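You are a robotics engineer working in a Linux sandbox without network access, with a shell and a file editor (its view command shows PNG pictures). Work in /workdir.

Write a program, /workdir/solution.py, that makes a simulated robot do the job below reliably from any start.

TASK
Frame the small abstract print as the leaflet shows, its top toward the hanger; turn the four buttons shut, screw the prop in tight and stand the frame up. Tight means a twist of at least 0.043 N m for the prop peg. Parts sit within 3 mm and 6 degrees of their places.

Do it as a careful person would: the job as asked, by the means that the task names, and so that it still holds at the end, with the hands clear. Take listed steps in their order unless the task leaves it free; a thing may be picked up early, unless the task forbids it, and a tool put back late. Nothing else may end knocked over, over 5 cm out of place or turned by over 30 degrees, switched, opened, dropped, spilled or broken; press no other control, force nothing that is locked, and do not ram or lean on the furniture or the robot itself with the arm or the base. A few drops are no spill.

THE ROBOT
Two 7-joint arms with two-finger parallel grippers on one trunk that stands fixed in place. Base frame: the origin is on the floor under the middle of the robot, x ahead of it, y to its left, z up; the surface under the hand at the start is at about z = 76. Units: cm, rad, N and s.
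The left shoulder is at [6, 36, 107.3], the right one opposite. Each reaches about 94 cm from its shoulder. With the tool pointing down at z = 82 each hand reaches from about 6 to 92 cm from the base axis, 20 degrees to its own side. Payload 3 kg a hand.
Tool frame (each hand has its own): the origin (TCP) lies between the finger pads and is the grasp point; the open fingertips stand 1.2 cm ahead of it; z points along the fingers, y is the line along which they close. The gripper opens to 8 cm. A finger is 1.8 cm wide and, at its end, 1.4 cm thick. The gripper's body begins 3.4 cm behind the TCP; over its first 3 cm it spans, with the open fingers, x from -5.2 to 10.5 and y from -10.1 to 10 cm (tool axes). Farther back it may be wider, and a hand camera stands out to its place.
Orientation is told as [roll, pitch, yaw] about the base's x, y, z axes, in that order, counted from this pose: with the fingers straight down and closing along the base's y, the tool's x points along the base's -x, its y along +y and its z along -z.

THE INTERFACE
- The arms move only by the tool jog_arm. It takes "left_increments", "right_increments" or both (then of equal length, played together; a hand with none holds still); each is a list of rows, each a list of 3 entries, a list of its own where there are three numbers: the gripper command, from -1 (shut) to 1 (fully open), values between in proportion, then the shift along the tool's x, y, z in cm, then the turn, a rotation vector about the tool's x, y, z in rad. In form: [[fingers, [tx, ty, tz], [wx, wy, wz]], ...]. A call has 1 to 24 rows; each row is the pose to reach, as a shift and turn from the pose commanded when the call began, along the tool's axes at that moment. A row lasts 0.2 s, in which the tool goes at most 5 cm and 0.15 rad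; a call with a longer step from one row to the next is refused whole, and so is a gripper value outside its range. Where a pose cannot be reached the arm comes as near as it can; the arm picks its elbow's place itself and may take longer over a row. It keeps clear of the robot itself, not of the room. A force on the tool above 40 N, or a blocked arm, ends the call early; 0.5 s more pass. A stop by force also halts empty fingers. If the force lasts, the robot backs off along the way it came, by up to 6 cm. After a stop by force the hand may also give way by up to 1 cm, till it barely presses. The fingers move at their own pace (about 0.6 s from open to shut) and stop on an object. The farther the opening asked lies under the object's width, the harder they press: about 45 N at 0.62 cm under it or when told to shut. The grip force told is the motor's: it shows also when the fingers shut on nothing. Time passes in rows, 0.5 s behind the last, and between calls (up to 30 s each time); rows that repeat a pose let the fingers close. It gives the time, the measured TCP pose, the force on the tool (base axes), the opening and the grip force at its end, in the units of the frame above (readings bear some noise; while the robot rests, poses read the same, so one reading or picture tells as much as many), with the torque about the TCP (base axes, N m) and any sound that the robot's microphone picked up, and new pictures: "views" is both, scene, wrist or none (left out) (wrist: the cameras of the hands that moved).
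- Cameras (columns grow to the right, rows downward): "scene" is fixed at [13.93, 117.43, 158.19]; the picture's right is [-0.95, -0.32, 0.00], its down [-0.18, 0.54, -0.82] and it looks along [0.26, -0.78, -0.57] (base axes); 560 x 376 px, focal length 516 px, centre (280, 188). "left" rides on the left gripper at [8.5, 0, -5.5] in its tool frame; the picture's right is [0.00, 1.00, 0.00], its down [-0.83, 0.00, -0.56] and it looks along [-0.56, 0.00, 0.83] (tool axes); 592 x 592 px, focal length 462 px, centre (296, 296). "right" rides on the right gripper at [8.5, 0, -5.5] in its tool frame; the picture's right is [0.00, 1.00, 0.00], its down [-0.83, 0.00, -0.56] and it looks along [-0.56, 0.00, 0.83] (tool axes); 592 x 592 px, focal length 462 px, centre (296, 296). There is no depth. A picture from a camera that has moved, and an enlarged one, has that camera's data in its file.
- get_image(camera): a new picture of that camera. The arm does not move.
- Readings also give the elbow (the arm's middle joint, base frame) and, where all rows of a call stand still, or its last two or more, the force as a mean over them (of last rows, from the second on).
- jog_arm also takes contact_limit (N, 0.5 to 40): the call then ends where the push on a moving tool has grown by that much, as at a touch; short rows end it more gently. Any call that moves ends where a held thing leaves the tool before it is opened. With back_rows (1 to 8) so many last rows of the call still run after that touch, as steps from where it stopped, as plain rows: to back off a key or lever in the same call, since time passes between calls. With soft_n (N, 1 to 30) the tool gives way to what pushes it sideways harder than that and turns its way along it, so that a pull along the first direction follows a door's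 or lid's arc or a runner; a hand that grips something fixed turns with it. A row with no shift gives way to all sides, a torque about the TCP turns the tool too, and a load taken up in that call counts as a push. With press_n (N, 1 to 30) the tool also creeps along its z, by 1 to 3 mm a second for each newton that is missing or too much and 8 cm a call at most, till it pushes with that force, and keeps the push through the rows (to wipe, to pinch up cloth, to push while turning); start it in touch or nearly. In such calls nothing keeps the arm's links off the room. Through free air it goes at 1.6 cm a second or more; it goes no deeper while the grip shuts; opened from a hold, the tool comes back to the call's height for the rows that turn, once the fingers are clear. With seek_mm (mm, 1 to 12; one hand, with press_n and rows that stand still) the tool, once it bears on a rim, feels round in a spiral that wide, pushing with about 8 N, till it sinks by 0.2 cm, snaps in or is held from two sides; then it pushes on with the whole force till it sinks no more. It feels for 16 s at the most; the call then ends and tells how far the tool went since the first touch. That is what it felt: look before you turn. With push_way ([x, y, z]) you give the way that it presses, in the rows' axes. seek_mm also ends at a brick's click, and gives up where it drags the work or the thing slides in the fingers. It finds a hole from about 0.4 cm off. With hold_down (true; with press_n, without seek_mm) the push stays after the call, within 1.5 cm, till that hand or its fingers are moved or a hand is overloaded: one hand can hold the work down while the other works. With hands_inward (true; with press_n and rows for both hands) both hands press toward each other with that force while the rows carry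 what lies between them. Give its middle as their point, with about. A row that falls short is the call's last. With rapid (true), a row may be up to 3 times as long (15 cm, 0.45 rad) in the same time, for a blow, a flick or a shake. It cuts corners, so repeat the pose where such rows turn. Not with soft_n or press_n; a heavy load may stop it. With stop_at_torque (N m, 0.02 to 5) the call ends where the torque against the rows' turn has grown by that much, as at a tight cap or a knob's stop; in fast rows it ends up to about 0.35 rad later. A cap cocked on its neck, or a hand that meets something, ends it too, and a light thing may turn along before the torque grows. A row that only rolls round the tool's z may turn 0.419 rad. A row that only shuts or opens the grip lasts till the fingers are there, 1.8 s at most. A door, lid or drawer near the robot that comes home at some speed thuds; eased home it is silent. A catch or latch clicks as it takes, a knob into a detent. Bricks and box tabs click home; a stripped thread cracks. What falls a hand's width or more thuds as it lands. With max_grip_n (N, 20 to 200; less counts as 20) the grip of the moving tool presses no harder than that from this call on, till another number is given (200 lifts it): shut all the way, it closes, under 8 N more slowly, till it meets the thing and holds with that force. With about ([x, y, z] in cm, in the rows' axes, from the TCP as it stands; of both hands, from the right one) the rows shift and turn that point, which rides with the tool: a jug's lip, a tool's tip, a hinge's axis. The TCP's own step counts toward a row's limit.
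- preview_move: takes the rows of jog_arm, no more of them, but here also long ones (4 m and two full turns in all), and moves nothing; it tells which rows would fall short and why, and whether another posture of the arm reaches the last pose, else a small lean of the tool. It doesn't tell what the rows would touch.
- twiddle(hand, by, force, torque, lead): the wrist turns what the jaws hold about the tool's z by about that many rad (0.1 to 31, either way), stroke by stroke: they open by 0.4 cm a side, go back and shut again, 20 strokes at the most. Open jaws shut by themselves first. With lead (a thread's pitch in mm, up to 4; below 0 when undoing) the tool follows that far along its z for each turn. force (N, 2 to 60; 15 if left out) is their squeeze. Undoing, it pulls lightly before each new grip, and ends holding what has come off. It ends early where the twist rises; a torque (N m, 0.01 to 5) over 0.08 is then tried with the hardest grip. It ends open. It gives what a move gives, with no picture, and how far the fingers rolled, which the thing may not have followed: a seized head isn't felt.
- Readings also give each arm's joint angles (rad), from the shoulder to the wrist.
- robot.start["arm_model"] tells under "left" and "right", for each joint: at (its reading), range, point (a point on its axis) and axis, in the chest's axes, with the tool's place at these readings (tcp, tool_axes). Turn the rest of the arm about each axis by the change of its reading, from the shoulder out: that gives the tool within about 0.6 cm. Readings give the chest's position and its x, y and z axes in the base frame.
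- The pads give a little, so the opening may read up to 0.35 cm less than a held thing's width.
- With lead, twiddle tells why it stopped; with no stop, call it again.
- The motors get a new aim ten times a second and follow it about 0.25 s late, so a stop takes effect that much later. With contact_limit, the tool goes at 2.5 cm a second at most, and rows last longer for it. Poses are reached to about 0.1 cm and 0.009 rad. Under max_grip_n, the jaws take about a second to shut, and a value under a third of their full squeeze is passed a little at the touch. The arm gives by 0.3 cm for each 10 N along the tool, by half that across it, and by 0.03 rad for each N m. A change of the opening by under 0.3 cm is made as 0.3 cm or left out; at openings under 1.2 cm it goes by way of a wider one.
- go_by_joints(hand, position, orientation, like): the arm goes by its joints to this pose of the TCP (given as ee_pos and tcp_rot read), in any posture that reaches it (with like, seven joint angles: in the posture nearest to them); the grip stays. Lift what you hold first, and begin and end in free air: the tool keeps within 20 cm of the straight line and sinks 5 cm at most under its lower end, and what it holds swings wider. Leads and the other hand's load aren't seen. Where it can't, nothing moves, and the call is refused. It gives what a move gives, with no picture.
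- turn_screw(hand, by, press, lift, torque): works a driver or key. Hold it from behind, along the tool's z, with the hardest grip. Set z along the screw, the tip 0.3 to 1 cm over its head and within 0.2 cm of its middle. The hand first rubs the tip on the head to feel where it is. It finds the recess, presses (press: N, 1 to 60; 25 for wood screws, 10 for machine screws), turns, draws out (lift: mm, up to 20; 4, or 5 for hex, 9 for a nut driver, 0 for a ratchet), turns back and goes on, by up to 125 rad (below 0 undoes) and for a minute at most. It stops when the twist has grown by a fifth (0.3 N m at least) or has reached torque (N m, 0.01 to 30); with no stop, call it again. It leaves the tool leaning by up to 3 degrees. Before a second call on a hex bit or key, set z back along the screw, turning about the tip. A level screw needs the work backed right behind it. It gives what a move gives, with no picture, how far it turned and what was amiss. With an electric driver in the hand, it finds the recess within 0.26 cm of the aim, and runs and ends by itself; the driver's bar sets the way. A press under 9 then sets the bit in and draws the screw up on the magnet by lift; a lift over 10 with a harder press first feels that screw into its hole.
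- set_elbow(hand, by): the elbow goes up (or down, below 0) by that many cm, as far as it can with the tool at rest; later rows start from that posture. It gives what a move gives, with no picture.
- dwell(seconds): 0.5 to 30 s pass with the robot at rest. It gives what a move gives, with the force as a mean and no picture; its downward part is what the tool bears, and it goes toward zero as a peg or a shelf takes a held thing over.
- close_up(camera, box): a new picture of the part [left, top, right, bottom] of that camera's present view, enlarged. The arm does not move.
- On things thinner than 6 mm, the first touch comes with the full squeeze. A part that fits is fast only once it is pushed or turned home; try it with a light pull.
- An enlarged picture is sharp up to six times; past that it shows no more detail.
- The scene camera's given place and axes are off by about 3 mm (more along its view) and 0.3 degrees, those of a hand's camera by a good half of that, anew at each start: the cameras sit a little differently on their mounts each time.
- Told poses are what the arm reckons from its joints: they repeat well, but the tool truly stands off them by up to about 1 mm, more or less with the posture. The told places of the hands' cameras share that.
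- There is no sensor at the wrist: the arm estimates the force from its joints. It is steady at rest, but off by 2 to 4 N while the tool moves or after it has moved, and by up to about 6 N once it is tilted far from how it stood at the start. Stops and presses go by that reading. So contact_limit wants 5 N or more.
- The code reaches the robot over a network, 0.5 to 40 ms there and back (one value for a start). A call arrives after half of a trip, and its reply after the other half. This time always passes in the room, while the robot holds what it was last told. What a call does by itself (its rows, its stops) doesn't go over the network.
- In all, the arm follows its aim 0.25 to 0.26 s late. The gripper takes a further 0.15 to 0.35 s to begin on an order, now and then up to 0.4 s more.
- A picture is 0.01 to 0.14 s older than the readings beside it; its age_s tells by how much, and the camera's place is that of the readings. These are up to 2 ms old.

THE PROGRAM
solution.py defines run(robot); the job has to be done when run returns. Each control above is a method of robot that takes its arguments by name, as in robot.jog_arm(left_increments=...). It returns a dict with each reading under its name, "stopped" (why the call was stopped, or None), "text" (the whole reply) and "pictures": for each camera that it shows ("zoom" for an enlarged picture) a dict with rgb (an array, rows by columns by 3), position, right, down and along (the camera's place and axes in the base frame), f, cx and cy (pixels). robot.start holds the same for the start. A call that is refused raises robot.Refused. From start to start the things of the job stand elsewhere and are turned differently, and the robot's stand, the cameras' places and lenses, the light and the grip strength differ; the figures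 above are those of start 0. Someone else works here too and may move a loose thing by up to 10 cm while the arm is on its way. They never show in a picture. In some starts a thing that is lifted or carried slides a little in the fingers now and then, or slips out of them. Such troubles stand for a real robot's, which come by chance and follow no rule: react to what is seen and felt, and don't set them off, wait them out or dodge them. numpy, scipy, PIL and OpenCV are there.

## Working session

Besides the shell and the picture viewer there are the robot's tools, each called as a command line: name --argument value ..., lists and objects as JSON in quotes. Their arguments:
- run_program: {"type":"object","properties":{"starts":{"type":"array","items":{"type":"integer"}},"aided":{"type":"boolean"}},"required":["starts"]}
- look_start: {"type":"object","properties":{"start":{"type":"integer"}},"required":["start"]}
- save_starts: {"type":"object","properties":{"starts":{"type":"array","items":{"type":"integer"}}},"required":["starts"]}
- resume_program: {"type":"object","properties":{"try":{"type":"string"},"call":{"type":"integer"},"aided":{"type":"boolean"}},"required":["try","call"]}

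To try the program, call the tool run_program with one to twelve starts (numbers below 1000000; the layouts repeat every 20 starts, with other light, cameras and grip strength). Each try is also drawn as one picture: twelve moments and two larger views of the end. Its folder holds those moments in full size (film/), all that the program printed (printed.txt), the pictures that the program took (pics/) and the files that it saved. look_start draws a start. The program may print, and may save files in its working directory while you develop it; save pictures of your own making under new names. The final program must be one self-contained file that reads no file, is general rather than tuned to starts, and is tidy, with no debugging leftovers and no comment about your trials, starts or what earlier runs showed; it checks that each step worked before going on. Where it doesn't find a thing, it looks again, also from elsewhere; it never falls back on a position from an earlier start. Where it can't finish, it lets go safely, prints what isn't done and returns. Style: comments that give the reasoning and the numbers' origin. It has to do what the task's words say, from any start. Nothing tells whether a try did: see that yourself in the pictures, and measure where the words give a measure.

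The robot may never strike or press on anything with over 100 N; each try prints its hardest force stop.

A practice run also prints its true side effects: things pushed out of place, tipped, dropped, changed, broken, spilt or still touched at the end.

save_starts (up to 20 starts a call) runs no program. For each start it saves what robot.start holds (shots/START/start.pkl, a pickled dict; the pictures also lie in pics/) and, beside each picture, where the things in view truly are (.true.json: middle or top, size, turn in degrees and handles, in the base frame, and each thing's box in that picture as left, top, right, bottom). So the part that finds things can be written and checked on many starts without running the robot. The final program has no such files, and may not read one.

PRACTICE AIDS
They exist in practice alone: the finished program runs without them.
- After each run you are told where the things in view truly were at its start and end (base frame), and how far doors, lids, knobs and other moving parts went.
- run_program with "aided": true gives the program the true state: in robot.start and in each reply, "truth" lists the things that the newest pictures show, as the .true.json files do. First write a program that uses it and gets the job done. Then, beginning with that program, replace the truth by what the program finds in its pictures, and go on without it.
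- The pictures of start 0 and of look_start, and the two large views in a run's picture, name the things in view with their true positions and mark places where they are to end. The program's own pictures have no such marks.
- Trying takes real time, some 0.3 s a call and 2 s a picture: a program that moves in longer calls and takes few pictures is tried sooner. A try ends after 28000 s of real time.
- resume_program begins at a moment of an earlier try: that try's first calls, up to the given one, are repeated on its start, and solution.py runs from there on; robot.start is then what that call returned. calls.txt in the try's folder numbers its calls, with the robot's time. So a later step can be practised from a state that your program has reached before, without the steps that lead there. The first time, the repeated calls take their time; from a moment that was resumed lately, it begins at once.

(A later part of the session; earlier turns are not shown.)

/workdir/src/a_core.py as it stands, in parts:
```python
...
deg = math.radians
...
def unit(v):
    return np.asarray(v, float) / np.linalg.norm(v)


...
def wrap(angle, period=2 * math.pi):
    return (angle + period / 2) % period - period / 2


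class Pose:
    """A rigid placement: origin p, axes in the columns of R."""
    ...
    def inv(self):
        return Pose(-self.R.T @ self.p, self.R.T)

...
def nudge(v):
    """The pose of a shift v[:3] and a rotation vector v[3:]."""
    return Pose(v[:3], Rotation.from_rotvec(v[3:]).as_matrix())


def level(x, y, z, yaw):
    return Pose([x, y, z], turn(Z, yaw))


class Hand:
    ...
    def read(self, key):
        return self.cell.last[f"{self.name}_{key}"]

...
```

run_program --starts '[9,14,17,19,13,5]' --aided true

```text
start 9: the program ran to its end; ended at 43 s after 35 calls; force stops 0; side effects: none; picture: runs/011_start9/film.png
truly, at the start (base frame, cm): small photo frame middle [74.2, 5.7, 77.1], turned 87.0 degrees; small pane middle [66.0, 40.4, 78.7], turned -85.0 degrees; window mount middle [67.4, 24.5, 78.7], turned -85.0 degrees; small abstract print middle [66.4, -13.5, 78.7], turned -87.0 degrees; small backing board middle [67.4, -29.4, 79.2], turned 93.0 degrees; prop peg middle [79.6, -20.9, 80.7], turned -87.0 degrees; print board middle [69.4, -21.3, 77.6], turned -87.0 degrees; upper left turn button middle [69.3, -1.3, 78.6], turned to 0.0 degrees (shut 0.0, open 180.0); pane board middle [66.7, 32.4, 77.3], turned -85.0 degrees; upper right turn button middle [68.0, 13.2, 78.6], turned to 0.0 degrees (shut 0.0, open 180.0); right table drawer middle [74.7, -38.3, 67.1], slid to 0.0 (shut 0.0, open 34.0); checked cloth middle [89.8, -33.2, 76.6], its own corners [[96.4, -37.8, 76.5], [98.1, -40.6, 76.3], [98.6, -40.0, 76.1], [90.2, -32.1, 76.9]], 26% lying open; lower left turn button middle [79.8, -1.8, 78.6], turned to 0.0 degrees (shut 0.0, open 180.0); spray bottle trigger middle [82.4, 48.6, 98.5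], turned to -0.0 degrees (shut 0.0, open 20.0)
truly, at the end (base frame, cm): small photo frame middle [74.2, 5.7, 77.1], turned 87.0 degrees; small pane middle [66.0, 40.4, 78.7], turned -85.0 degrees; window mount middle [67.4, 24.5, 78.7], turned -85.0 degrees; small abstract print middle [66.4, -13.5, 78.7], turned -87.0 degrees; small backing board middle [67.4, -29.4, 79.2], turned 93.0 degrees; prop peg middle [79.6, -20.9, 80.7], turned -87.0 degrees; pane board middle [66.7, 32.4, 77.3], turned -85.0 degrees; spray bottle trigger middle [82.4, 48.6, 98.5], turned to -0.0 degrees (shut 0.0, open 20.0); upper right turn button middle [68.0, 13.2, 78.6], turned to 0.0 degrees (shut 0.0, open 180.0); spray bottle middle [83.0, 45.0, 89.5], turned -80.0 degrees; lower right turn button middle [78.5, 12.7, 78.6], turned to 0.0 degrees (shut 0.0, open 180.0); dry-wipe marker middle [87.6, 34.6, 76.9], turned -108.0 degrees; upper left turn button middle [69.3, -1.3, 78.6], turned to 0.0 degrees (shut 0.0, open 180.0); left table drawer middle [74.7, 19.0, 67.1], slid to 0.0 (shut 0.0, open 34.0); marker cap middle [92.5, 33.0, 76.9], turned -108.0 degrees
truly, parts that move: upper left turn button turns from 0 (shut) to 180 (open) degrees: 0 at the start, 0 to 0 on the way, 0 at the end; upper right turn button turns from 0 (shut) to 180 (open) degrees: 0 at the start, 0 to 0 on the way, 0 at the end; right table drawer slides from 0 (shut) to 340 (open) mm: 0 at the start, 0 to 0 on the way, 0 at the end; lower left turn button turns from 0 (shut) to 180 (open) degrees: 0 at the start, 0 to 0 on the way, 0 at the end; spray bottle trigger turns from 0 (shut) to 20 (open) degrees: -0 at the start, -0 to -0 on the way, -0 at the end; lower right turn button turns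 from 0 (shut) to 180 (open) degrees: 0 at the start, 0 to 0 on the way, 0 at the end; left table drawer slides from 0 (shut) to 340 (open) mm: 0 at the start, 0 to 0 on the way, 0 at the end
short right None [-1.95 -4.08 -1.45]

start 14: the program ran to its end; ended at 46 s after 35 calls; force stops 0; side effects: none; picture: runs/011_start14/film.png
truly, at the start (base frame, cm): small photo frame middle [60.7, 6.4, 77.1], turned -95.0 degrees; small pane middle [45.9, 43.0, 78.7], turned -87.0 degrees; window mount middle [46.6, 27.0, 78.7], turned -87.0 degrees; small abstract print middle [47.1, -14.9, 78.8], turned -89.0 degrees; small backing board middle [47.5, -30.9, 79.3], turned 91.0 degrees; prop peg middle [59.9, -22.5, 80.8], turned -88.0 degrees; spray bottle trigger middle [62.4, 48.6, 98.5], turned to -0.0 degrees (shut 0.0, open 20.0); spray bottle middle [63.0, 45.0, 89.5], turned -80.0 degrees; dry-wipe marker middle [67.6, 34.6, 76.9], turned -108.0 degrees; marker cap middle [72.5, 33.0, 76.9], turned -108.0 degrees; pane board middle [46.3, 35.0, 77.3], turned -87.0 degrees; tumbler middle [78.0, 36.0, 80.6], turned -90.0 degrees; lower left turn button middle [55.3, 14.1, 78.6], turned to 0.0 degrees (shut 0.0, open 180.0); upper left turn button middle [65.8, 13.2, 78.6], turned to 0.0 degrees (shut 0.0, open 180.0); print board middle [49.8, -22.8, 77.6], turned -89.0 degrees; checked cloth middle [69.8, -33.3, 76.6], its own corners [[76.4, -37.8, 76.5], [78.1, -40.7, 76.3], [78.7, -40.0, 76.1], [70.2, -32.2, 76.9]], 26% lying open
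truly, at the end (base frame, cm): small photo frame middle [60.7, 6.4, 77.1], turned -95.0 degrees; small pane middle [45.9, 43.0, 78.7], turned -87.0 degrees; window mount middle [46.6, 27.0, 78.7], turned -87.0 degrees; small abstract print middle [47.1, -14.9, 78.8], turned -89.0 degrees; small backing board middle [47.5, -30.9, 79.3], turned 91.0 degrees; prop peg middle [59.9, -22.5, 80.8], turned -88.0 degrees; spray bottle trigger middle [62.4, 48.6, 98.5], turned to -0.0 degrees (shut 0.0, open 20.0); pane board middle [46.3, 35.0, 77.3], turned -87.0 degrees; spray bottle middle [63.0, 45.0, 89.5], turned -80.0 degrees; dry-wipe marker middle [67.6, 34.6, 76.9], turned -108.0 degrees; left table drawer middle [54.7, 19.0, 67.1], slid to 0.0 (shut 0.0, open 34.0); marker cap middle [72.5, 33.0, 76.9], turned -108.0 degrees
truly, parts that move: spray bottle trigger turns from 0 (shut) to 20 (open) degrees: -0 at the start, -0 to -0 on the way, -0 at the end; lower left turn button turns from 0 (shut) to 180 (open) degrees: 0 at the start, 0 to 0 on the way, 0 at the end; upper left turn button turns from 0 (shut) to 180 (open) degrees: 0 at the start, 0 to 0 on the way, 0 at the end; right table drawer slides from 0 (shut) to 340 (open) mm: 0 at the start, 0 to 0 on the way, 0 at the end; lower right turn button turns from 0 (shut) to 180 (open) degrees: 0 at the start, 0 to 0 on the way, 0 at the end; upper right turn button turns from 0 (shut) to 180 (open) degrees: 0 at the start, 0 to 0 on the way, 0 at the end; left table drawer slides from 0 (shut) to 340 (open) mm: 0 at the start, 0 to 0 on the way, 0 at the end

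start 17: the program ran to its end; ended at 50 s after 35 calls; force stops 0; side effects: none; picture: runs/011_start17/film.png
truly, at the start (base frame, cm): small photo frame middle [31.9, 1.5, 77.1], turned -87.0 degrees; small pane middle [30.7, 35.1, 78.7], turned -91.0 degrees; window mount middle [30.5, 19.1, 78.7], turned -91.0 degrees; small abstract print middle [31.9, -16.0, 78.7], turned -92.0 degrees; small backing board middle [31.4, -31.9, 79.2], turned 88.0 degrees; prop peg middle [44.3, -24.2, 80.7], turned -92.0 degrees; spray bottle trigger middle [47.4, 43.6, 98.5], turned to -0.0 degrees (shut 0.0, open 20.0); spray bottle middle [48.0, 40.0, 89.5], turned -80.0 degrees; checked cloth middle [54.9, -38.2, 76.6], its own corners [[61.4, -42.8, 76.5], [63.1, -45.6, 76.3], [63.6, -45.0, 76.1], [55.2, -37.1, 77.0]], 26% lying open; dry-wipe marker middle [52.6, 29.6, 76.9], turned -108.0 degrees; marker cap middle [57.5, 28.0, 76.9], turned -108.0 degrees; tumbler middle [63.0, 31.0, 80.6], turned -90.0 degrees; print board middle [34.2, -24.0, 77.6], turned -92.0 degrees; sand abstract print middle [65.6, -23.3, 76.0], its own corners [[51.4, -11.9, 76.0], [50.2, -32.9, 76.0], [79.8, -34.7, 76.0], [81.1, -13.7, 76.0]], 100% lying open; kitten print middle [65.8, -23.2, 76.1], its own corners [[51.6, -11.9, 76.1], [50.5, -32.9, 76.1], [80.1, -34.4, 76.1], [81.2, -13.5, 76.1]], 100% lying open; rust abstract print middle [66.1, -23.1, 76.1], its own corners [[51.7, -11.9, 76.1], [50.7, -32.9, 76.1], [80.4, -34.2, 76.1], [81.4, -13.2, 76.1]], 100% lying open
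truly, at the end (base frame, cm): small photo frame middle [31.9, 1.5, 77.1], turned -87.0 degrees; small pane middle [30.7, 35.1, 78.7], turned -91.0 degrees; window mount middle [30.5, 19.1, 78.7], turned -91.0 degrees; small abstract print middle [31.9, -16.0, 78.7], turned -92.0 degrees; small backing board middle [31.4, -31.9, 79.2], turned 88.0 degrees; prop peg middle [44.3, -24.2, 80.7], turned -92.0 degrees; spray bottle trigger middle [47.4, 43.6, 98.5], turned to -0.0 degrees (shut 0.0, open 20.0); pane board middle [30.6, 27.1, 77.3], turned -91.0 degrees; spray bottle middle [48.0, 40.0, 89.5], turned -80.0 degrees; upper left turn button middle [36.1, 8.9, 78.6], turned to 0.0 degrees (shut 0.0, open 180.0); lower left turn button middle [25.6, 8.5, 78.6], turned to 0.0 degrees (shut 0.0, open 180.0); dry-wipe marker middle [52.6, 29.6, 76.9], turned -108.0 degrees; left table drawer middle [39.7, 14.0, 67.1], slid to 0.0 (shut 0.0, open 34.0); tumbler middle [63.0, 31.0, 80.6], turned -90.0 degrees; upper right turn button middle [38.7, -5.4, 78.6], turned to 0.0 degrees (shut 0.0, open 180.0); lower right turn button middle [28.3, -5.8, 78.6], turned to 0.0 degrees (shut 0.0, open 180.0)
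truly, parts that move: spray bottle trigger turns from 0 (shut) to 20 (open) degrees: -0 at the start, -0 to -0 on the way, -0 at the end; upper left turn button turns from 0 (shut) to 180 (open) degrees: 0 at the start, 0 to 0 on the way, 0 at the end; lower left turn button turns from 0 (shut) to 180 (open) degrees: 0 at the start, 0 to 0 on the way, 0 at the end; upper right turn button turns from 0 (shut) to 180 (open) degrees: 0 at the start, 0 to 0 on the way, 0 at the end; lower right turn button turns from 0 (shut) to 180 (open) degrees: 0 at the start, 0 to 0 on the way, 0 at the end; left table drawer slides from 0 (shut) to 340 (open) mm: 0 at the start, 0 to 0 on the way, 0 at the end

start 19: the program ran to its end; ended at 48 s after 35 calls; force stops 0; side effects: none; picture: runs/011_start19/film.png
truly, at the start (base frame, cm): small photo frame middle [52.1, 3.8, 77.1], turned -84.0 degrees; small pane middle [37.2, 38.2, 78.7], turned -95.0 degrees; window mount middle [35.9, 22.3, 78.7], turned -95.0 degrees; small abstract print middle [36.5, -20.3, 78.7], turned -90.0 degrees; small backing board middle [36.6, -36.3, 79.2], turned 90.0 degrees; prop peg middle [49.2, -28.1, 80.7], turned -90.0 degrees; lower left turn button middle [45.4, 10.4, 78.6], turned to 0.0 degrees (shut 0.0, open 180.0); upper left turn button middle [55.9, 11.4, 78.6], turned to 0.0 degrees (shut 0.0, open 180.0); checked cloth middle [59.9, -38.2, 76.6], its own corners [[66.4, -42.8, 76.5], [68.1, -45.6, 76.3], [68.6, -45.0, 76.1], [60.2, -37.1, 77.0]], 26% lying open; spray bottle middle [53.0, 40.0, 89.5], turned -80.0 degrees; dry-wipe marker middle [57.6, 29.6, 76.9], turned -108.0 degrees; sand abstract print middle [70.6, -23.3, 76.0], its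 own corners [[56.4, -11.9, 76.0], [55.2, -32.9, 76.0], [84.8, -34.7, 76.0], [86.1, -13.7, 76.0]], 100% lying open; kitten print middle [70.8, -23.2, 76.1], its own corners [[56.6, -11.9, 76.1], [55.5, -32.9, 76.1], [85.1, -34.4, 76.1], [86.2, -13.5, 76.1]], 100% lying open; rust abstract print middle [71.1, -23.1, 76.1], its own corners [[56.7, -11.9, 76.1], [55.7, -32.9, 76.1], [85.4, -34.2, 76.1], [86.4, -13.2, 76.1]], 100% lying open; marker cap middle [62.5, 28.0, 76.9], turned -108.0 degrees; pane board middle [36.5, 30.3, 77.3], turned -95.0 degrees
truly, at the end (base frame, cm): small photo frame middle [52.1, 3.8, 77.1], turned -84.0 degrees; small pane middle [37.2, 38.2, 78.7], turned -95.0 degrees; window mount middle [35.9, 22.3, 78.7], turned -95.0 degrees; small abstract print middle [36.5, -20.3, 78.7], turned -90.0 degrees; small backing board middle [36.6, -36.3, 79.2], turned 90.0 degrees; prop peg middle [49.2, -28.1, 80.7], turned -90.0 degrees; spray bottle trigger middle [52.4, 43.6, 98.5], turned to -0.0 degrees (shut 0.0, open 20.0); pane board middle [36.5, 30.3, 77.3], turned -95.0 degrees; spray bottle middle [53.0, 40.0, 89.5], turned -80.0 degrees; lower left turn button middle [45.4, 10.4, 78.6], turned to 0.0 degrees (shut 0.0, open 180.0); dry-wipe marker middle [57.6, 29.6, 76.9], turned -108.0 degrees; upper left turn button middle [55.9, 11.4, 78.6], turned to 0.0 degrees (shut 0.0, open 180.0); marker cap middle [62.5, 28.0, 76.9], turned -108.0 degrees; left table drawer middle [44.7, 14.0, 67.1], slid to 0.0 (shut 0.0, open 34.0); tumbler middle [68.0, 31.0, 80.6], turned -90.0 degrees; lower right turn button middle [48.9, -3.8, 78.6], turned to 0.0 degrees (shut 0.0, open 180.0)
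truly, parts that move: lower left turn button turns from 0 (shut) to 180 (open) degrees: 0 at the start, 0 to 0 on the way, 0 at the end; upper left turn button turns from 0 (shut) to 180 (open) degrees: 0 at the start, 0 to 0 on the way, 0 at the end; lower right turn button turns from 0 (shut) to 180 (open) degrees: 0 at the start, 0 to 0 on the way, 0 at the end; upper right turn button turns from 0 (shut) to 180 (open) degrees: 0 at the start, 0 to 0 on the way, 0 at the end; spray bottle trigger turns from 0 (shut) to 20 (open) degrees: -0 at the start, -0 to -0 on the way, -0 at the end; left table drawer slides from 0 (shut) to 340 (open) mm: 0 at the start, 0 to 0 on the way, 0 at the end

start 13: the program ran to its end; ended at 48 s after 35 calls; force stops 0; side effects: none; picture: runs/011_start13/film.png
truly, at the start (base frame, cm): small photo frame middle [35.8, 12.1, 77.1], turned 75.0 degrees; small pane middle [32.1, 48.4, 78.7], turned -91.0 degrees; window mount middle [32.0, 32.4, 78.7], turned -91.0 degrees; small abstract print middle [31.6, -12.6, 78.7], turned -90.0 degrees; small backing board middle [31.5, -28.6, 79.2], turned 90.0 degrees; prop peg middle [44.4, -20.7, 80.7], turned -90.0 degrees; spray bottle trigger middle [47.4, 53.6, 98.5], turned to -0.0 degrees (shut 0.0, open 20.0); spray bottle middle [48.0, 50.0, 89.5], turned -80.0 degrees; lower left turn button middle [39.8, 3.6, 78.6], turned to 0.0 degrees (shut 0.0, open 180.0); dry-wipe marker middle [52.6, 39.6, 76.9], turned -108.0 degrees; marker cap middle [57.5, 38.0, 76.9], turned -108.0 degrees; tumbler middle [63.0, 41.0, 80.6], turned -90.0 degrees; upper left turn button middle [29.6, 6.3, 78.6], turned to 0.0 degrees (shut 0.0, open 180.0);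 lower right turn button middle [41.5, 18.1, 78.6], turned to 0.0 degrees (shut 0.0, open 180.0); print board middle [34.1, -20.7, 77.6], turned -90.0 degrees; pane board middle [32.1, 40.4, 77.3], turned -91.0 degrees
truly, at the end (base frame, cm): small photo frame middle [35.8, 12.1, 77.1], turned 75.0 degrees; small pane middle [32.1, 48.4, 78.7], turned -91.0 degrees; window mount middle [32.0, 32.4, 78.7], turned -91.0 degrees; small abstract print middle [31.6, -12.6, 78.7], turned -90.0 degrees; small backing board middle [31.5, -28.6, 79.2], turned 90.0 degrees; prop peg middle [44.4, -20.7, 80.7], turned -90.0 degrees; spray bottle trigger middle [47.4, 53.6, 98.5], turned to -0.0 degrees (shut 0.0, open 20.0); spray bottle middle [48.0, 50.0, 89.5], turned -80.0 degrees; pane board middle [32.1, 40.4, 77.3], turned -91.0 degrees; upper right turn button middle [31.3, 20.7, 78.6], turned to 0.0 degrees (shut 0.0, open 180.0); dry-wipe marker middle [52.6, 39.6, 76.9], turned -108.0 degrees; lower right turn button middle [41.5, 18.1, 78.6], turned to 0.0 degrees (shut 0.0, open 180.0); tumbler middle [63.0, 41.0, 80.6], turned -90.0 degrees; left table drawer middle [39.7, 24.0, 67.1], slid to 0.0 (shut 0.0, open 34.0); upper left turn button middle [29.6, 6.3, 78.6], turned to 0.0 degrees (shut 0.0, open 180.0)
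truly, parts that move: spray bottle trigger turns from 0 (shut) to 20 (open) degrees: -0 at the start, -0 to -0 on the way, -0 at the end; lower left turn button turns from 0 (shut) to 180 (open) degrees: 0 at the start, 0 to 0 on the way, 0 at the end; upper left turn button turns from 0 (shut) to 180 (open) degrees: 0 at the start, 0 to 0 on the way, 0 at the end; lower right turn button turns from 0 (shut) to 180 (open) degrees: 0 at the start, 0 to 0 on the way, 0 at the end; upper right turn button turns from 0 (shut) to 180 (open) degrees: 0 at the start, 0 to 0 on the way, 0 at the end; left table drawer slides from 0 (shut) to 340 (open) mm: 0 at the start, 0 to 0 on the way, 0 at the end

start 5: the program ran to its end; ended at 47 s after 35 calls; force stops 0; side effects: none; picture: runs/011_start5/film.png
truly, at the start (base frame, cm): small photo frame middle [53.0, 20.0, 77.1], turned 90.0 degrees; small pane middle [46.0, 53.1, 78.7], turned -92.0 degrees; window mount middle [45.5, 37.1, 78.7], turned -92.0 degrees; small abstract print middle [46.3, 2.5, 78.7], turned -88.0 degrees; small backing board middle [47.0, -13.5, 79.2], turned 92.0 degrees; prop peg middle [59.3, -5.1, 80.7], turned -87.0 degrees; upper right turn button middle [46.5, 27.2, 78.6], turned to 0.0 degrees (shut 0.0, open 180.0); print board middle [49.1, -5.4, 77.6], turned -88.0 degrees; lower right turn button middle [57.0, 27.2, 78.6], turned to 0.0 degrees (shut 0.0, open 180.0); upper left turn button middle [48.5, 12.8, 78.6], turned to 0.0 degrees (shut 0.0, open 180.0); pane board middle [45.8, 45.1, 77.3], turned -92.0 degrees; lower left turn button middle [59.0, 12.8, 78.6], turned to 0.0 degrees (shut 0.0, open 180.0); checked cloth middle [69.9,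 -18.2, 76.6], its own corners [[76.4, -22.8, 76.5], [78.1, -25.6, 76.3], [78.7, -25.0, 76.1], [70.2, -17.1, 77.0]], 26% lying open; spray bottle trigger middle [62.4, 63.6, 98.5], turned to -0.0 degrees (shut 0.0, open 20.0); left table drawer middle [54.7, 34.0, 67.1], slid to 0.0 (shut 0.0, open 34.0); spray bottle middle [63.0, 60.0, 89.5], turned -80.0 degrees
truly, at the end (base frame, cm): small photo frame middle [53.0, 20.0, 77.1], turned 90.0 degrees; small pane middle [46.0, 53.1, 78.7], turned -92.0 degrees; window mount middle [45.5, 37.1, 78.7], turned -92.0 degrees; small abstract print middle [46.3, 2.5, 78.7], turned -88.0 degrees; small backing board middle [47.0, -13.5, 79.2], turned 92.0 degrees; prop peg middle [59.3, -5.1, 80.7], turned -87.0 degrees; pane board middle [45.8, 45.1, 77.3], turned -92.0 degrees; upper right turn button middle [46.5, 27.2, 78.6], turned to 0.0 degrees (shut 0.0, open 180.0); spray bottle trigger middle [62.4, 63.6, 98.5], turned to -0.0 degrees (shut 0.0, open 20.0); spray bottle middle [63.0, 60.0, 89.5], turned -80.0 degrees; dry-wipe marker middle [67.6, 49.6, 76.9], turned -108.0 degrees; upper left turn button middle [48.5, 12.8, 78.6], turned to 0.0 degrees (shut 0.0, open 180.0); left table drawer middle [54.7, 34.0, 67.1], slid to 0.0 (shut 0.0, open 34.0); marker cap middle [72.5, 48.0, 76.9], turned -108.0 degrees
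truly, parts that move: upper right turn button turns from 0 (shut) to 180 (open) degrees: 0 at the start, 0 to 0 on the way, 0 at the end; lower right turn button turns from 0 (shut) to 180 (open) degrees: 0 at the start, 0 to 0 on the way, 0 at the end; upper left turn button turns from 0 (shut) to 180 (open) degrees: 0 at the start, 0 to 0 on the way, 0 at the end; lower left turn button turns from 0 (shut) to 180 (open) degrees: 0 at the start, 0 to 0 on the way, 0 at the end; spray bottle trigger turns from 0 (shut) to 20 (open) degrees: -0 at the start, -0 to -0 on the way, -0 at the end; left table drawer slides from 0 (shut) to 340 (open) mm: 0 at the start, 0 to 0 on the way, 0 at the end; right table drawer slides from 0 (shut) to 340 (open) mm: 0 at the start, 0 to 0 on the way, 0 at the end
short right None [ 1.42 -4.09  1.  ]
short right None [ 1.06 -3.5   1.14]
```

```bash
cd /workdir; cat > dev/data.py <<'E'
import pickle,glob,numpy as np,cv2
def load(run):
    return {int(d.split('start')[1]):pickle.load(open(d+'/data.pkl','rb')) for d in sorted(glob.glob(f'/workdir/runs/{run}_start*'))}
def mont(ims,cols,out,sc=1):
    ims=[cv2.resize(i,None,fx=sc,fy=sc,interpolation=cv2.INTER_AREA if sc<1 else cv2.INTER_CUBIC) if sc!=1 else i for i in ims]
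    h=max(i.shape[0] for i in ims);w=max(i.shape[1] for i in ims)
    ims=[cv2.copyMakeBorder(i,0,h-i.shape[0],0,w-i.shape[1],0) for i in ims]
    while len(ims)%cols: ims.append(np.zeros_like(ims[0]))
    cv2.imwrite(out,np.vstack([np.hstack(ims[k:k+cols]) for k in range(0,len(ims),cols)])[...,::-1])
E
python3 - <<'E'
exec(open('/workdir/dev/data.py').read())
Dd=load('011')
mont([Dd[s][k]['rgb'] for k in('sl','sr') for s in Dd],6,'/tmp/m1.png',0.5)
mont([Dd[s][k]['rgb'][60:500,90:500] for k in('pane','pane2') for s in (9,14,17,19)],4,'/tmp/m2.png',1)
E
```

```text
(no output)
```

View /tmp/m1.png

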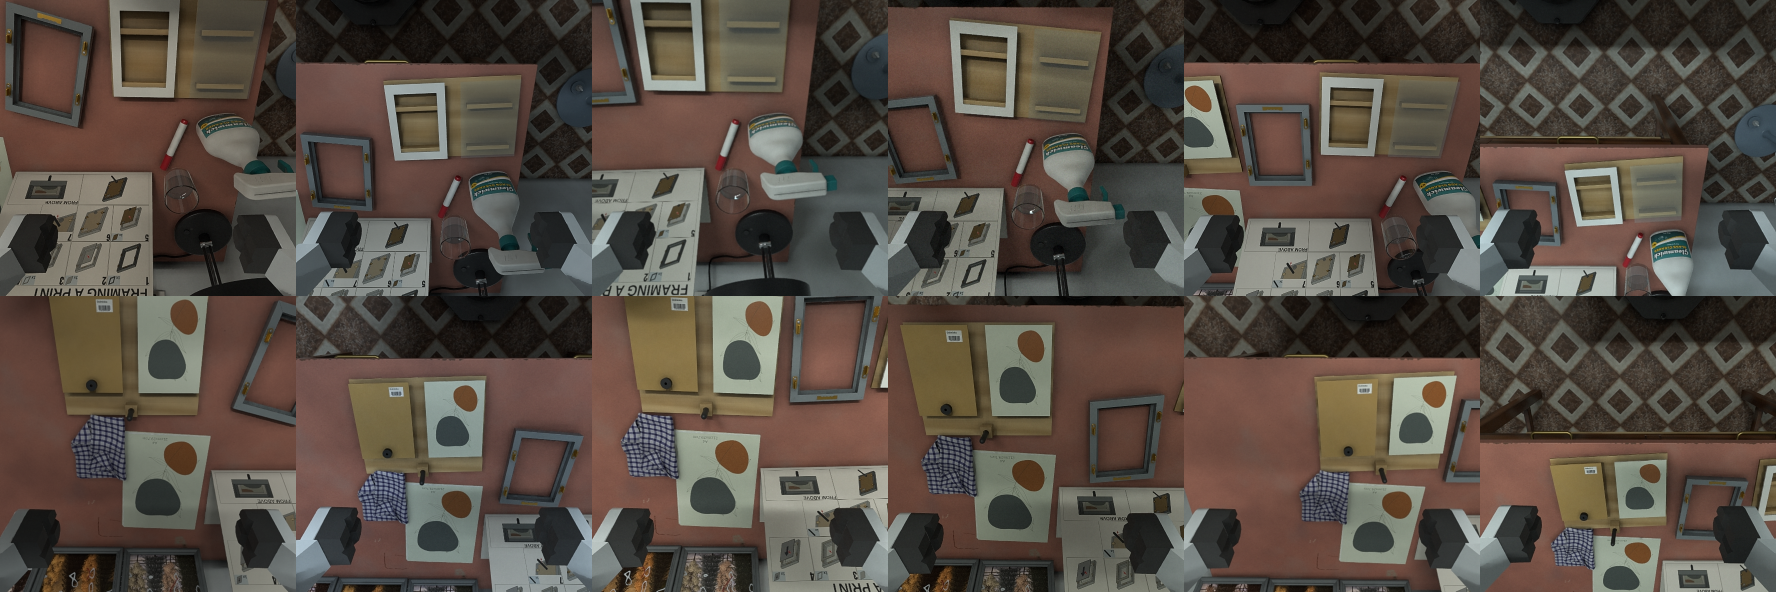

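View /tmp/m2.png

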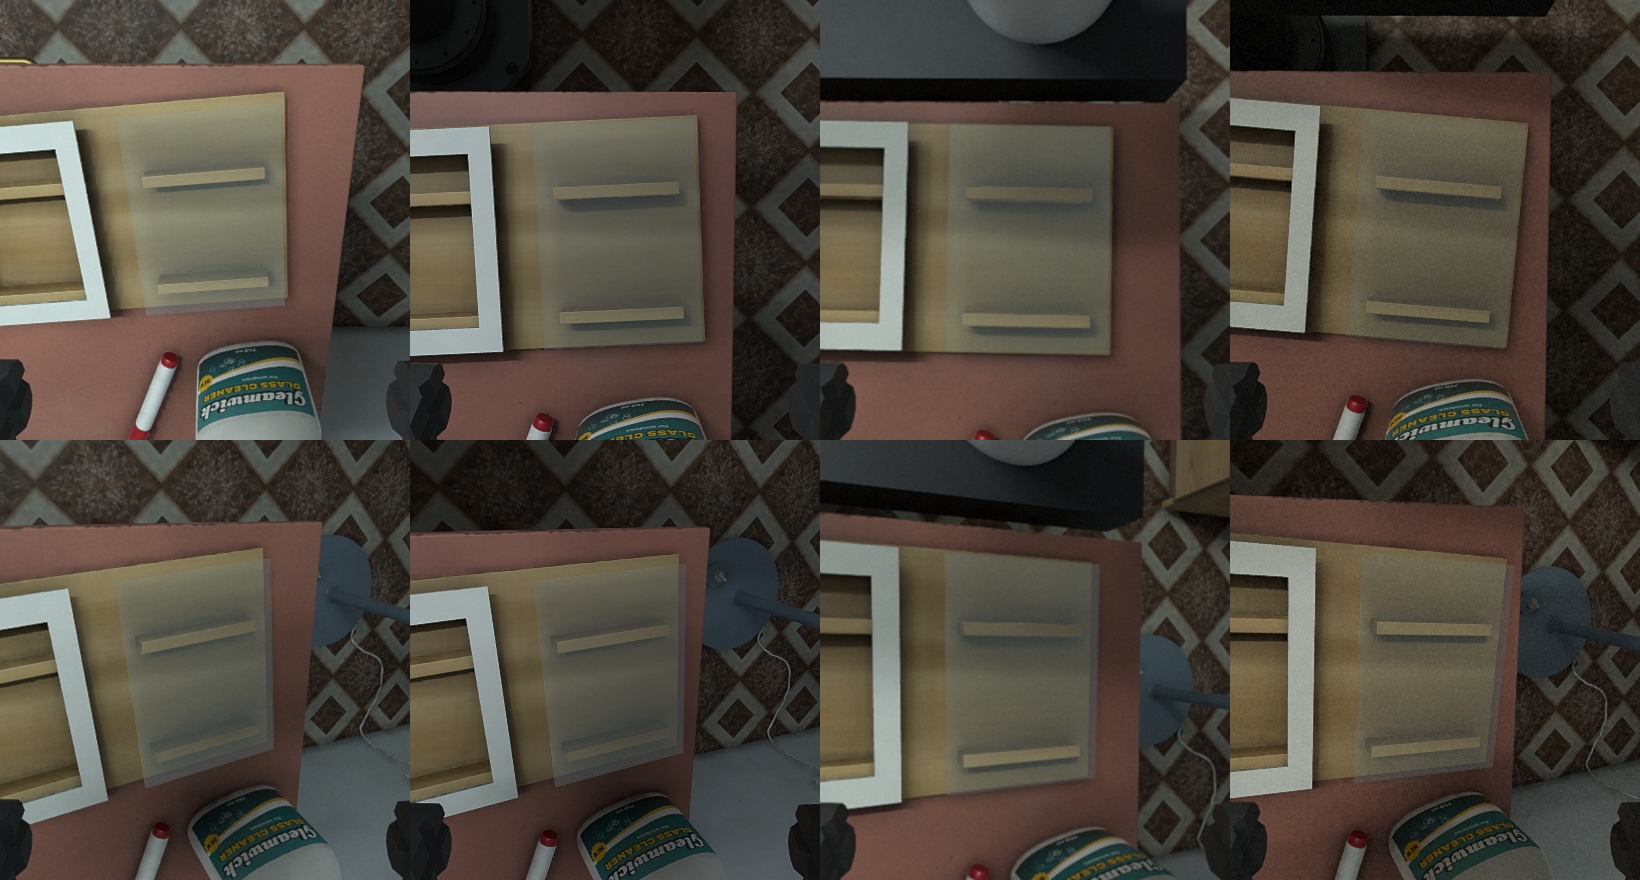

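```bash
cd /workdir; cat > src/b_vision.py <<'E'


# ---------------------------------------------------------------- the parts
# Sizes were measured in close pictures. A part's x runs along its length toward the picture's
# bottom (away from the hanger), and its origin is the middle of its upper face as it lies.
TABLE = 76.0
FRAME = np.array([10.55, 8.0])       # half sizes
REBATE = np.array([9.0, 6.45])
PLATE = np.array([8.9, 6.35])        # pane, mount, print and backing alike: 1 mm of play a side
WINDOW = np.array([6.85, 4.6])
THICK = 0.3
FRAME_DEPTH = 2.2
ON_RAILS = TABLE + 2.6 + THICK       # upper face of a plate on its rails

# Everything that has to be found is bluer (or, the backing, redder) than what surrounds it, so
# edges are sought in blue minus red, which shadows hardly change.
COOL = np.array([-1.0, 0.0, 1.0])


class View:
    """A hand camera's picture with the camera's place."""

    def __init__(self, picture, mount_error):
        self.rgb = picture["rgb"].astype(np.float32)
        self.f, self.centre = picture["f"], np.array([picture["cx"], picture["cy"]])
        self.told = Pose(picture["position"], np.array([picture[k] for k in ("right", "down", "along")]).T)
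        self.camera = self.told * mount_error

    def project(self, points, camera=None):
        q = (camera or self.camera).inv()(points)
        return self.centre + self.f * q[..., :2] / np.maximum(q[..., 2:], 1e-3)

    def sample(self, pixels):
        """Colours at the pixels; NaN outside the picture."""
        grid = (pixels - 0.5).astype(np.float32).reshape(-1, pixels.shape[-2], 2)
        colours = cv2.remap(self.rgb, grid, None, cv2.INTER_LINEAR, borderValue=[np.nan] * 3)
        return colours.reshape(pixels.shape[:-1] + (3,))


def sides(half):
    """For each side of a rectangle: its middle, its outward normal and half its run."""
    for axis in (0, 1):
        for sign in (1, -1):
            out = np.eye(3)[axis] * sign
            yield out * half[axis], out, np.eye(3)[1 - axis] * half[1 - axis]


def pieces(middle, out, run, tint):
    """An edge cut into pieces of about 2 cm, less 0.5 cm at each corner: (middle, half run, normal, tint)."""
    length = np.linalg.norm(run) - 0.5
    n = max(2, round(length))
    return [(middle + unit(run) * length * (2 * i + 1 - n) / n, unit(run) * length / n, out, tint) for i in range(n)]


def outline(half, eye, tint, hole=False):
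    """The edges of a plate that show against the background from eye: where a side face shows, its far edge."""
    edges = []
    for middle, out, run in sides(half):
        out = -out if hole else out
        face_shows = (eye - middle) @ out > 0
        lower = face_shows == (eye[2] > 0)
        edges += pieces(middle - Z * THICK * lower, out, run, tint)
    return edges


def pane_edges(eye):
    return outline(PLATE, eye, 1)


def mount_edges(eye):
    return outline(PLATE, eye, 0) + outline(WINDOW, eye, 0, hole=True)


def board_edges(eye):
    return outline(PLATE, eye, 0)


def frame_edges(eye):
    """The outer edge and the rebate's rim on the frame's back."""
    edges = []
    for middle, out, run in sides(FRAME):
        edges += pieces(middle, out, run, 0 if (eye - middle) @ out > 0 else 1)
    for middle, out, run in sides(REBATE):
        edges += pieces(middle, -out, run, 0)
    return edges


class Edges:
    """A part's edges as one view should show them, and the picture's answer across each piece."""

    STEP = 0.5   # px between samples across an edge

    def __init__(self, view, model, pose, reach):
        self.view = view
        middle, run, out, tint = map(np.array, zip(*model(pose.inv()(view.camera.p))))
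        self.points, self.out = middle, out
        spots = view.project(pose(middle[:, None] + run[:, None] * np.linspace(-0.9, 0.9, 14)[:, None]))
        self.pixels = view.project(pose(middle))
        way = spots[:, -1] - spots[:, 0]
        normal = way[:, ::-1] * [1, -1] / np.linalg.norm(way, axis=1, keepdims=True)
        self.normal = normal * np.sign(np.sum(normal * (view.project(pose(middle + out * 0.1)) - self.pixels), 1))[:, None]
        self.offsets = np.arange(-reach, reach + 0.01, self.STEP)
        across = np.arange(-reach - 1, reach + 1.01, self.STEP)
        profile = view.sample(spots[:, :, None] + self.normal[:, None, None] * across[:, None]).mean(1)
        inside, outside = profile[:, :-4], profile[:, 4:]
        step = (inside - outside) / (profile.mean((1, 2), where=~np.isnan(profile))[:, None, None] + 20)
        self.answer = np.nan_to_num(np.where(tint[:, None] == 1, np.maximum(step @ COOL, 0), np.linalg.norm(step, axis=2)))

    def shift(self, pose, camera=None):
        """How far each piece has moved across itself, in px, with the part at this pose."""
        return np.sum((self.view.project(pose(self.points), camera) - self.pixels) * self.normal, 1)

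    def peaks(self):
        """Where each piece's strongest answer lies, and a weight that is 0 if there is no clear edge."""
        rows, k = np.arange(len(self.answer)), np.argmax(self.answer[:, 1:-1], 1) + 1
        a, b, c = (self.answer[rows, k + i] for i in (-1, 0, 1))
        clear = (b >= a) & (b >= c) & (b > 0.025)    # grain gives about 0.01
        where = self.offsets[k] + self.STEP * (a - c) / np.minimum(2 * (a - 2 * b + c), -1e-9)
        return np.where(clear, where, 0), clear * np.minimum(b / 0.08, 1)


def in_plane(x, y, yaw):
    return nudge(np.array([x, y, 0, 0, 0, yaw]))


def sweep(view, model, pose, shift, angle):
    """The best pose on a grid of shifts and turns in the part's own plane."""
    scale = view.f / np.linalg.norm(view.camera.p - pose.p)
    edges = Edges(view, model, pose, math.ceil(scale * (shift + 10 * angle)) + 2)
    slope = np.array([edges.shift(pose * in_plane(*d)) for d in np.eye(3) * 0.01]) / 0.01
    s, a = np.linspace(-shift, shift, 31), np.linspace(-angle, angle, 25)
    grid = np.stack(np.meshgrid(s, s, a), -1).reshape(-1, 3)
    index = np.clip(np.rint((grid @ slope - edges.offsets[0]) / edges.STEP).astype(int), 0, len(edges.offsets) - 1)
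    # The root keeps one strong edge from outvoting several faint ones.
    score = np.sqrt(edges.answer)[np.arange(len(edges.answer)), index].sum(1)
    return pose * in_plane(*grid[np.argmax(score)])


FLAT = np.array([5, 5, 1e-3, 1e-5, 1e-5, 1])    # spreads for a part known to lie flat at its height


def fit(view, model, pose, shift=1.0, angle=deg(4), spread=FLAT):
    """Fit the model's edges to the picture, from within shift and angle of the pose.

    spread is how far the part may be off in each of its six freedoms. Returns the pose and, for
    each side, the share of its pieces that lie on an edge in the picture.
    """
    while shift > 0.25:
        pose = sweep(view, model, pose, shift, angle)
        shift, angle = shift / 3, angle / 3
    v = np.zeros(6)
    for reach in (3, 2, 2):
        edges = Edges(view, model, pose * nudge(v * spread), reach)
        where, weight = edges.peaks()
        # A good piece is found to about 0.3 px.
        v = least_squares(lambda v: np.r_[(edges.shift(pose * nudge(v * spread)) - where) * weight / 0.3, v],
                          v, loss="soft_l1").x
    pose = pose * nudge(v * spread)
    hit = (weight > 0) & (np.abs(edges.shift(pose) - where) < 1)
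    return pose, np.array([hit[edges.out @ out > 0.5].mean() for _, out, _ in sides(PLATE)])
E
cat > dev/v1.py <<'E'
exec(open('/workdir/src/a_core.py').read()); exec(open('/workdir/src/b_vision.py').read()); exec(open('/workdir/dev/data.py').read())
np.set_printoptions(precision=2,suppress=True,linewidth=200)
I=Pose([0,0,0])
def tp(T,n,z):
    t=T[n]; return level(t['centre'][0],t['centre'][1],z,deg(t['yaw']-90))
def draw(view,model,pose,sc=2,crop=True):
    im=cv2.resize(view.rgb.clip(0,255).astype(np.uint8),None,fx=sc,fy=sc,interpolation=cv2.INTER_CUBIC)
    e=Edges(view,model,pose,2); w,wt=e.peaks()
    for p,n,a,b in zip(e.pixels,e.normal,w,wt):
        cv2.circle(im,tuple(np.rint((p*sc-.5)*8).astype(int).tolist()),12,(0,255,0) if b>0 and abs(a)<1 else (255,0,0),-1,cv2.LINE_AA,3)
    if crop:
        lo=np.maximum(e.pixels.min(0)*sc-30,0).astype(int); hi=(e.pixels.max(0)*sc+30).astype(int); im=im[lo[1]:hi[1],lo[0]:hi[0]]
    return im
E
cat > /tmp/t.py <<'E'
exec(open('/workdir/dev/v1.py').read())
import time
Dd=load('011'); ims=[]
for s,d in Dd.items():
    T=d['truth']
    for k,n,m,z in [('frameR','small photo frame',frame_edges,78.2),('frameL','small photo frame',frame_edges,78.2),('call0','small photo frame',frame_edges,78.2),('mount','window mount',mount_edges,78.9),('pane2','small pane',pane_edges,78.9),('print','small abstract print',board_edges,78.9),('backing','small backing board',board_edges,78.9)]:
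        v=View(d[k],I); t0=time.time(); P0=tp(T,n,z); P,q=fit(v,m,P0*in_plane(0.4,-0.4,0.03),spread=np.array([5,5,.3,.004,.004,1]))
        e=Edges(v,m,P,2); w,wt=e.peaks()
        print(s,k,(P.p-P0.p),'%.1f'%np.degrees(wrap(P.yaw-P0.yaw)),q,'rms %.2f'%np.sqrt(np.mean(w[wt>0]**2)),'%.2fs'%(time.time()-t0))
        if s in(9,19) and k in('frameR','call0','pane2','backing'): ims.append(draw(v,m,P,1.5))
mont(ims,4,'/tmp/m1.png')
E
python3 /tmp/t.py
```

```text
13 frameR [0.13 0.05 0.1 ] 0.2 [1. 1. 1. 1.] rms 0.09 0.07s
13 frameL [ 0.08 -0.07 -0.01] 0.2 [1. 1. 1. 1.] rms 0.05 0.05s
13 call0 [-0.18 -0.05  0.03] 0.1 [1.   1.   1.   0.94] rms 0.22 0.05s
13 mount [ 0.06 -0.06  0.13] 0.1 [0.6 1.  1.  1. ] rms 0.42 0.03s
13 pane2 [ 0.13 -0.08  0.  ] -0.0 [1. 1. 1. 1.] rms 0.15 0.02s
13 print [0.02 0.   0.23] -0.3 [1. 1. 1. 1.] rms 0.12 0.03s
13 backing [ 0.1  -0.07  0.15] -0.2 [1.   1.   1.   0.88] rms 0.16 0.02s
14 frameR [ 0.19  0.2  -0.09] -0.1 [1. 1. 1. 1.] rms 0.14 0.05s
14 frameL [ 0.35  0.03 -0.33] -0.2 [1. 1. 1. 1.] rms 0.11 0.05s
14 call0 [ 0.2  -0.3  -0.27] -0.2 [1. 1. 1. 1.] rms 0.15 0.04s
14 mount [ 0.28  0.04 -0.27] -0.3 [0.6 1.  1.  1. ] rms 0.44 0.03s
14 pane2 [ 0.44  0.22 -0.32] -0.5 [1. 1. 1. 1.] rms 0.09 0.02s
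14 print [0.15 0.18 0.09] 0.4 [1. 1. 1. 1.] rms 0.08 0.02s
14 backing [0.15 0.22 0.06] 0.6 [1.   1.   1.   0.88] rms 0.45 0.02s
17 frameR [-0.1   0.03  0.1 ] -0.5 [1. 1. 1. 1.] rms 0.08 0.04s
17 frameL [ 0.06  0.16 -0.03] -0.4 [1. 1. 1. 1.] rms 0.19 0.04s
17 call0 [ 0.19  0.06 -0.02] -0.4 [1.   1.   0.89 1.  ] rms 0.22 0.04s
17 mount [0.02 0.15 0.13] 0.2 [1. 1. 1. 1.] rms 0.30 0.03s
17 pane2 [0.02 0.17 0.08] 0.3 [1. 1. 1. 1.] rms 0.15 0.02s
17 print [-0.14  0.05  0.17] 0.3 [1. 1. 1. 1.] rms 0.05 0.02s
17 backing [-0.05 -0.06  0.09] 0.3 [1.   1.   1.   0.75] rms 0.06 0.03s
19 frameR [ 0.03 -0.06  0.27] -0.3 [1. 1. 1. 1.] rms 0.06 0.04s
19 frameL [-0.13  0.02 -0.2 ] -0.2 [1. 1. 1. 1.] rms 0.09 0.05s
19 call0 [-0.03  0.14 -0.21] -0.2 [1.   1.   0.94 1.  ] rms 0.14 0.05s
19 mount [-0.17  0.07 -0.02] 0.2 [0.6 1.  1.  1. ] rms 0.42 0.03s
19 pane2 [-0.12  0.13 -0.18] 0.2 [1. 1. 1. 1.] rms 0.17 0.03s
19 print [ 0.02 -0.02  0.39] 0.2 [1. 1. 1. 1.] rms 0.14 0.03s
19 backing [ 0.01 -0.09  0.48] 0.4 [1.   1.   1.   0.38] rms 0.53 0.03s
5 frameR [-0.06  0.04  0.19] -0.2 [1. 1. 1. 1.] rms 0.21 0.05s
5 frameL [ 0.15 -0.03 -0.15] -0.1 [1. 1. 1. 1.] rms 0.10 0.05s
5 call0 [-0.12 -0.13 -0.12] -0.1 [1. 1. 1. 1.] rms 0.16 0.04s
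5 mount [0.08 0.01 0.04] -0.1 [0.6 1.  1.  1. ] rms 0.47 0.03s
5 pane2 [ 0.26  0.05 -0.16] -0.0 [1. 1. 1. 1.] rms 0.07 0.02s
5 print [-0.13  0.07  0.33] 0.3 [1. 1. 1. 1.] rms 0.06 0.02s
5 backing [-0.16  0.01  0.33] 0.3 [1. 1. 1. 1.] rms 0.33 0.03s
9 frameR [-0.08  0.06 -0.21] 0.0 [1. 1. 1. 1.] rms 0.19 0.04s
9 frameL [-0.22  0.02  0.08] -0.1 [1. 1. 1. 1.] rms 0.20 0.04s
9 call0 [0.11 0.22 0.11] -0.0 [1. 1. 1. 1.] rms 0.14 0.04s
9 mount [-0.21  0.06  0.23] -0.4 [0.6 1.  1.  1. ] rms 0.20 0.03s
9 pane2 [-0.06  0.1   0.05] -0.4 [1. 1. 1. 1.] rms 0.07 0.02s
9 print [-0.04  0.1  -0.11] 0.2 [1. 1. 1. 1.] rms 0.09 0.03s
9 backing [-0.07 -0.   -0.05] 0.1 [0.83 1.   1.   1.  ] rms 0.43 0.03s
```

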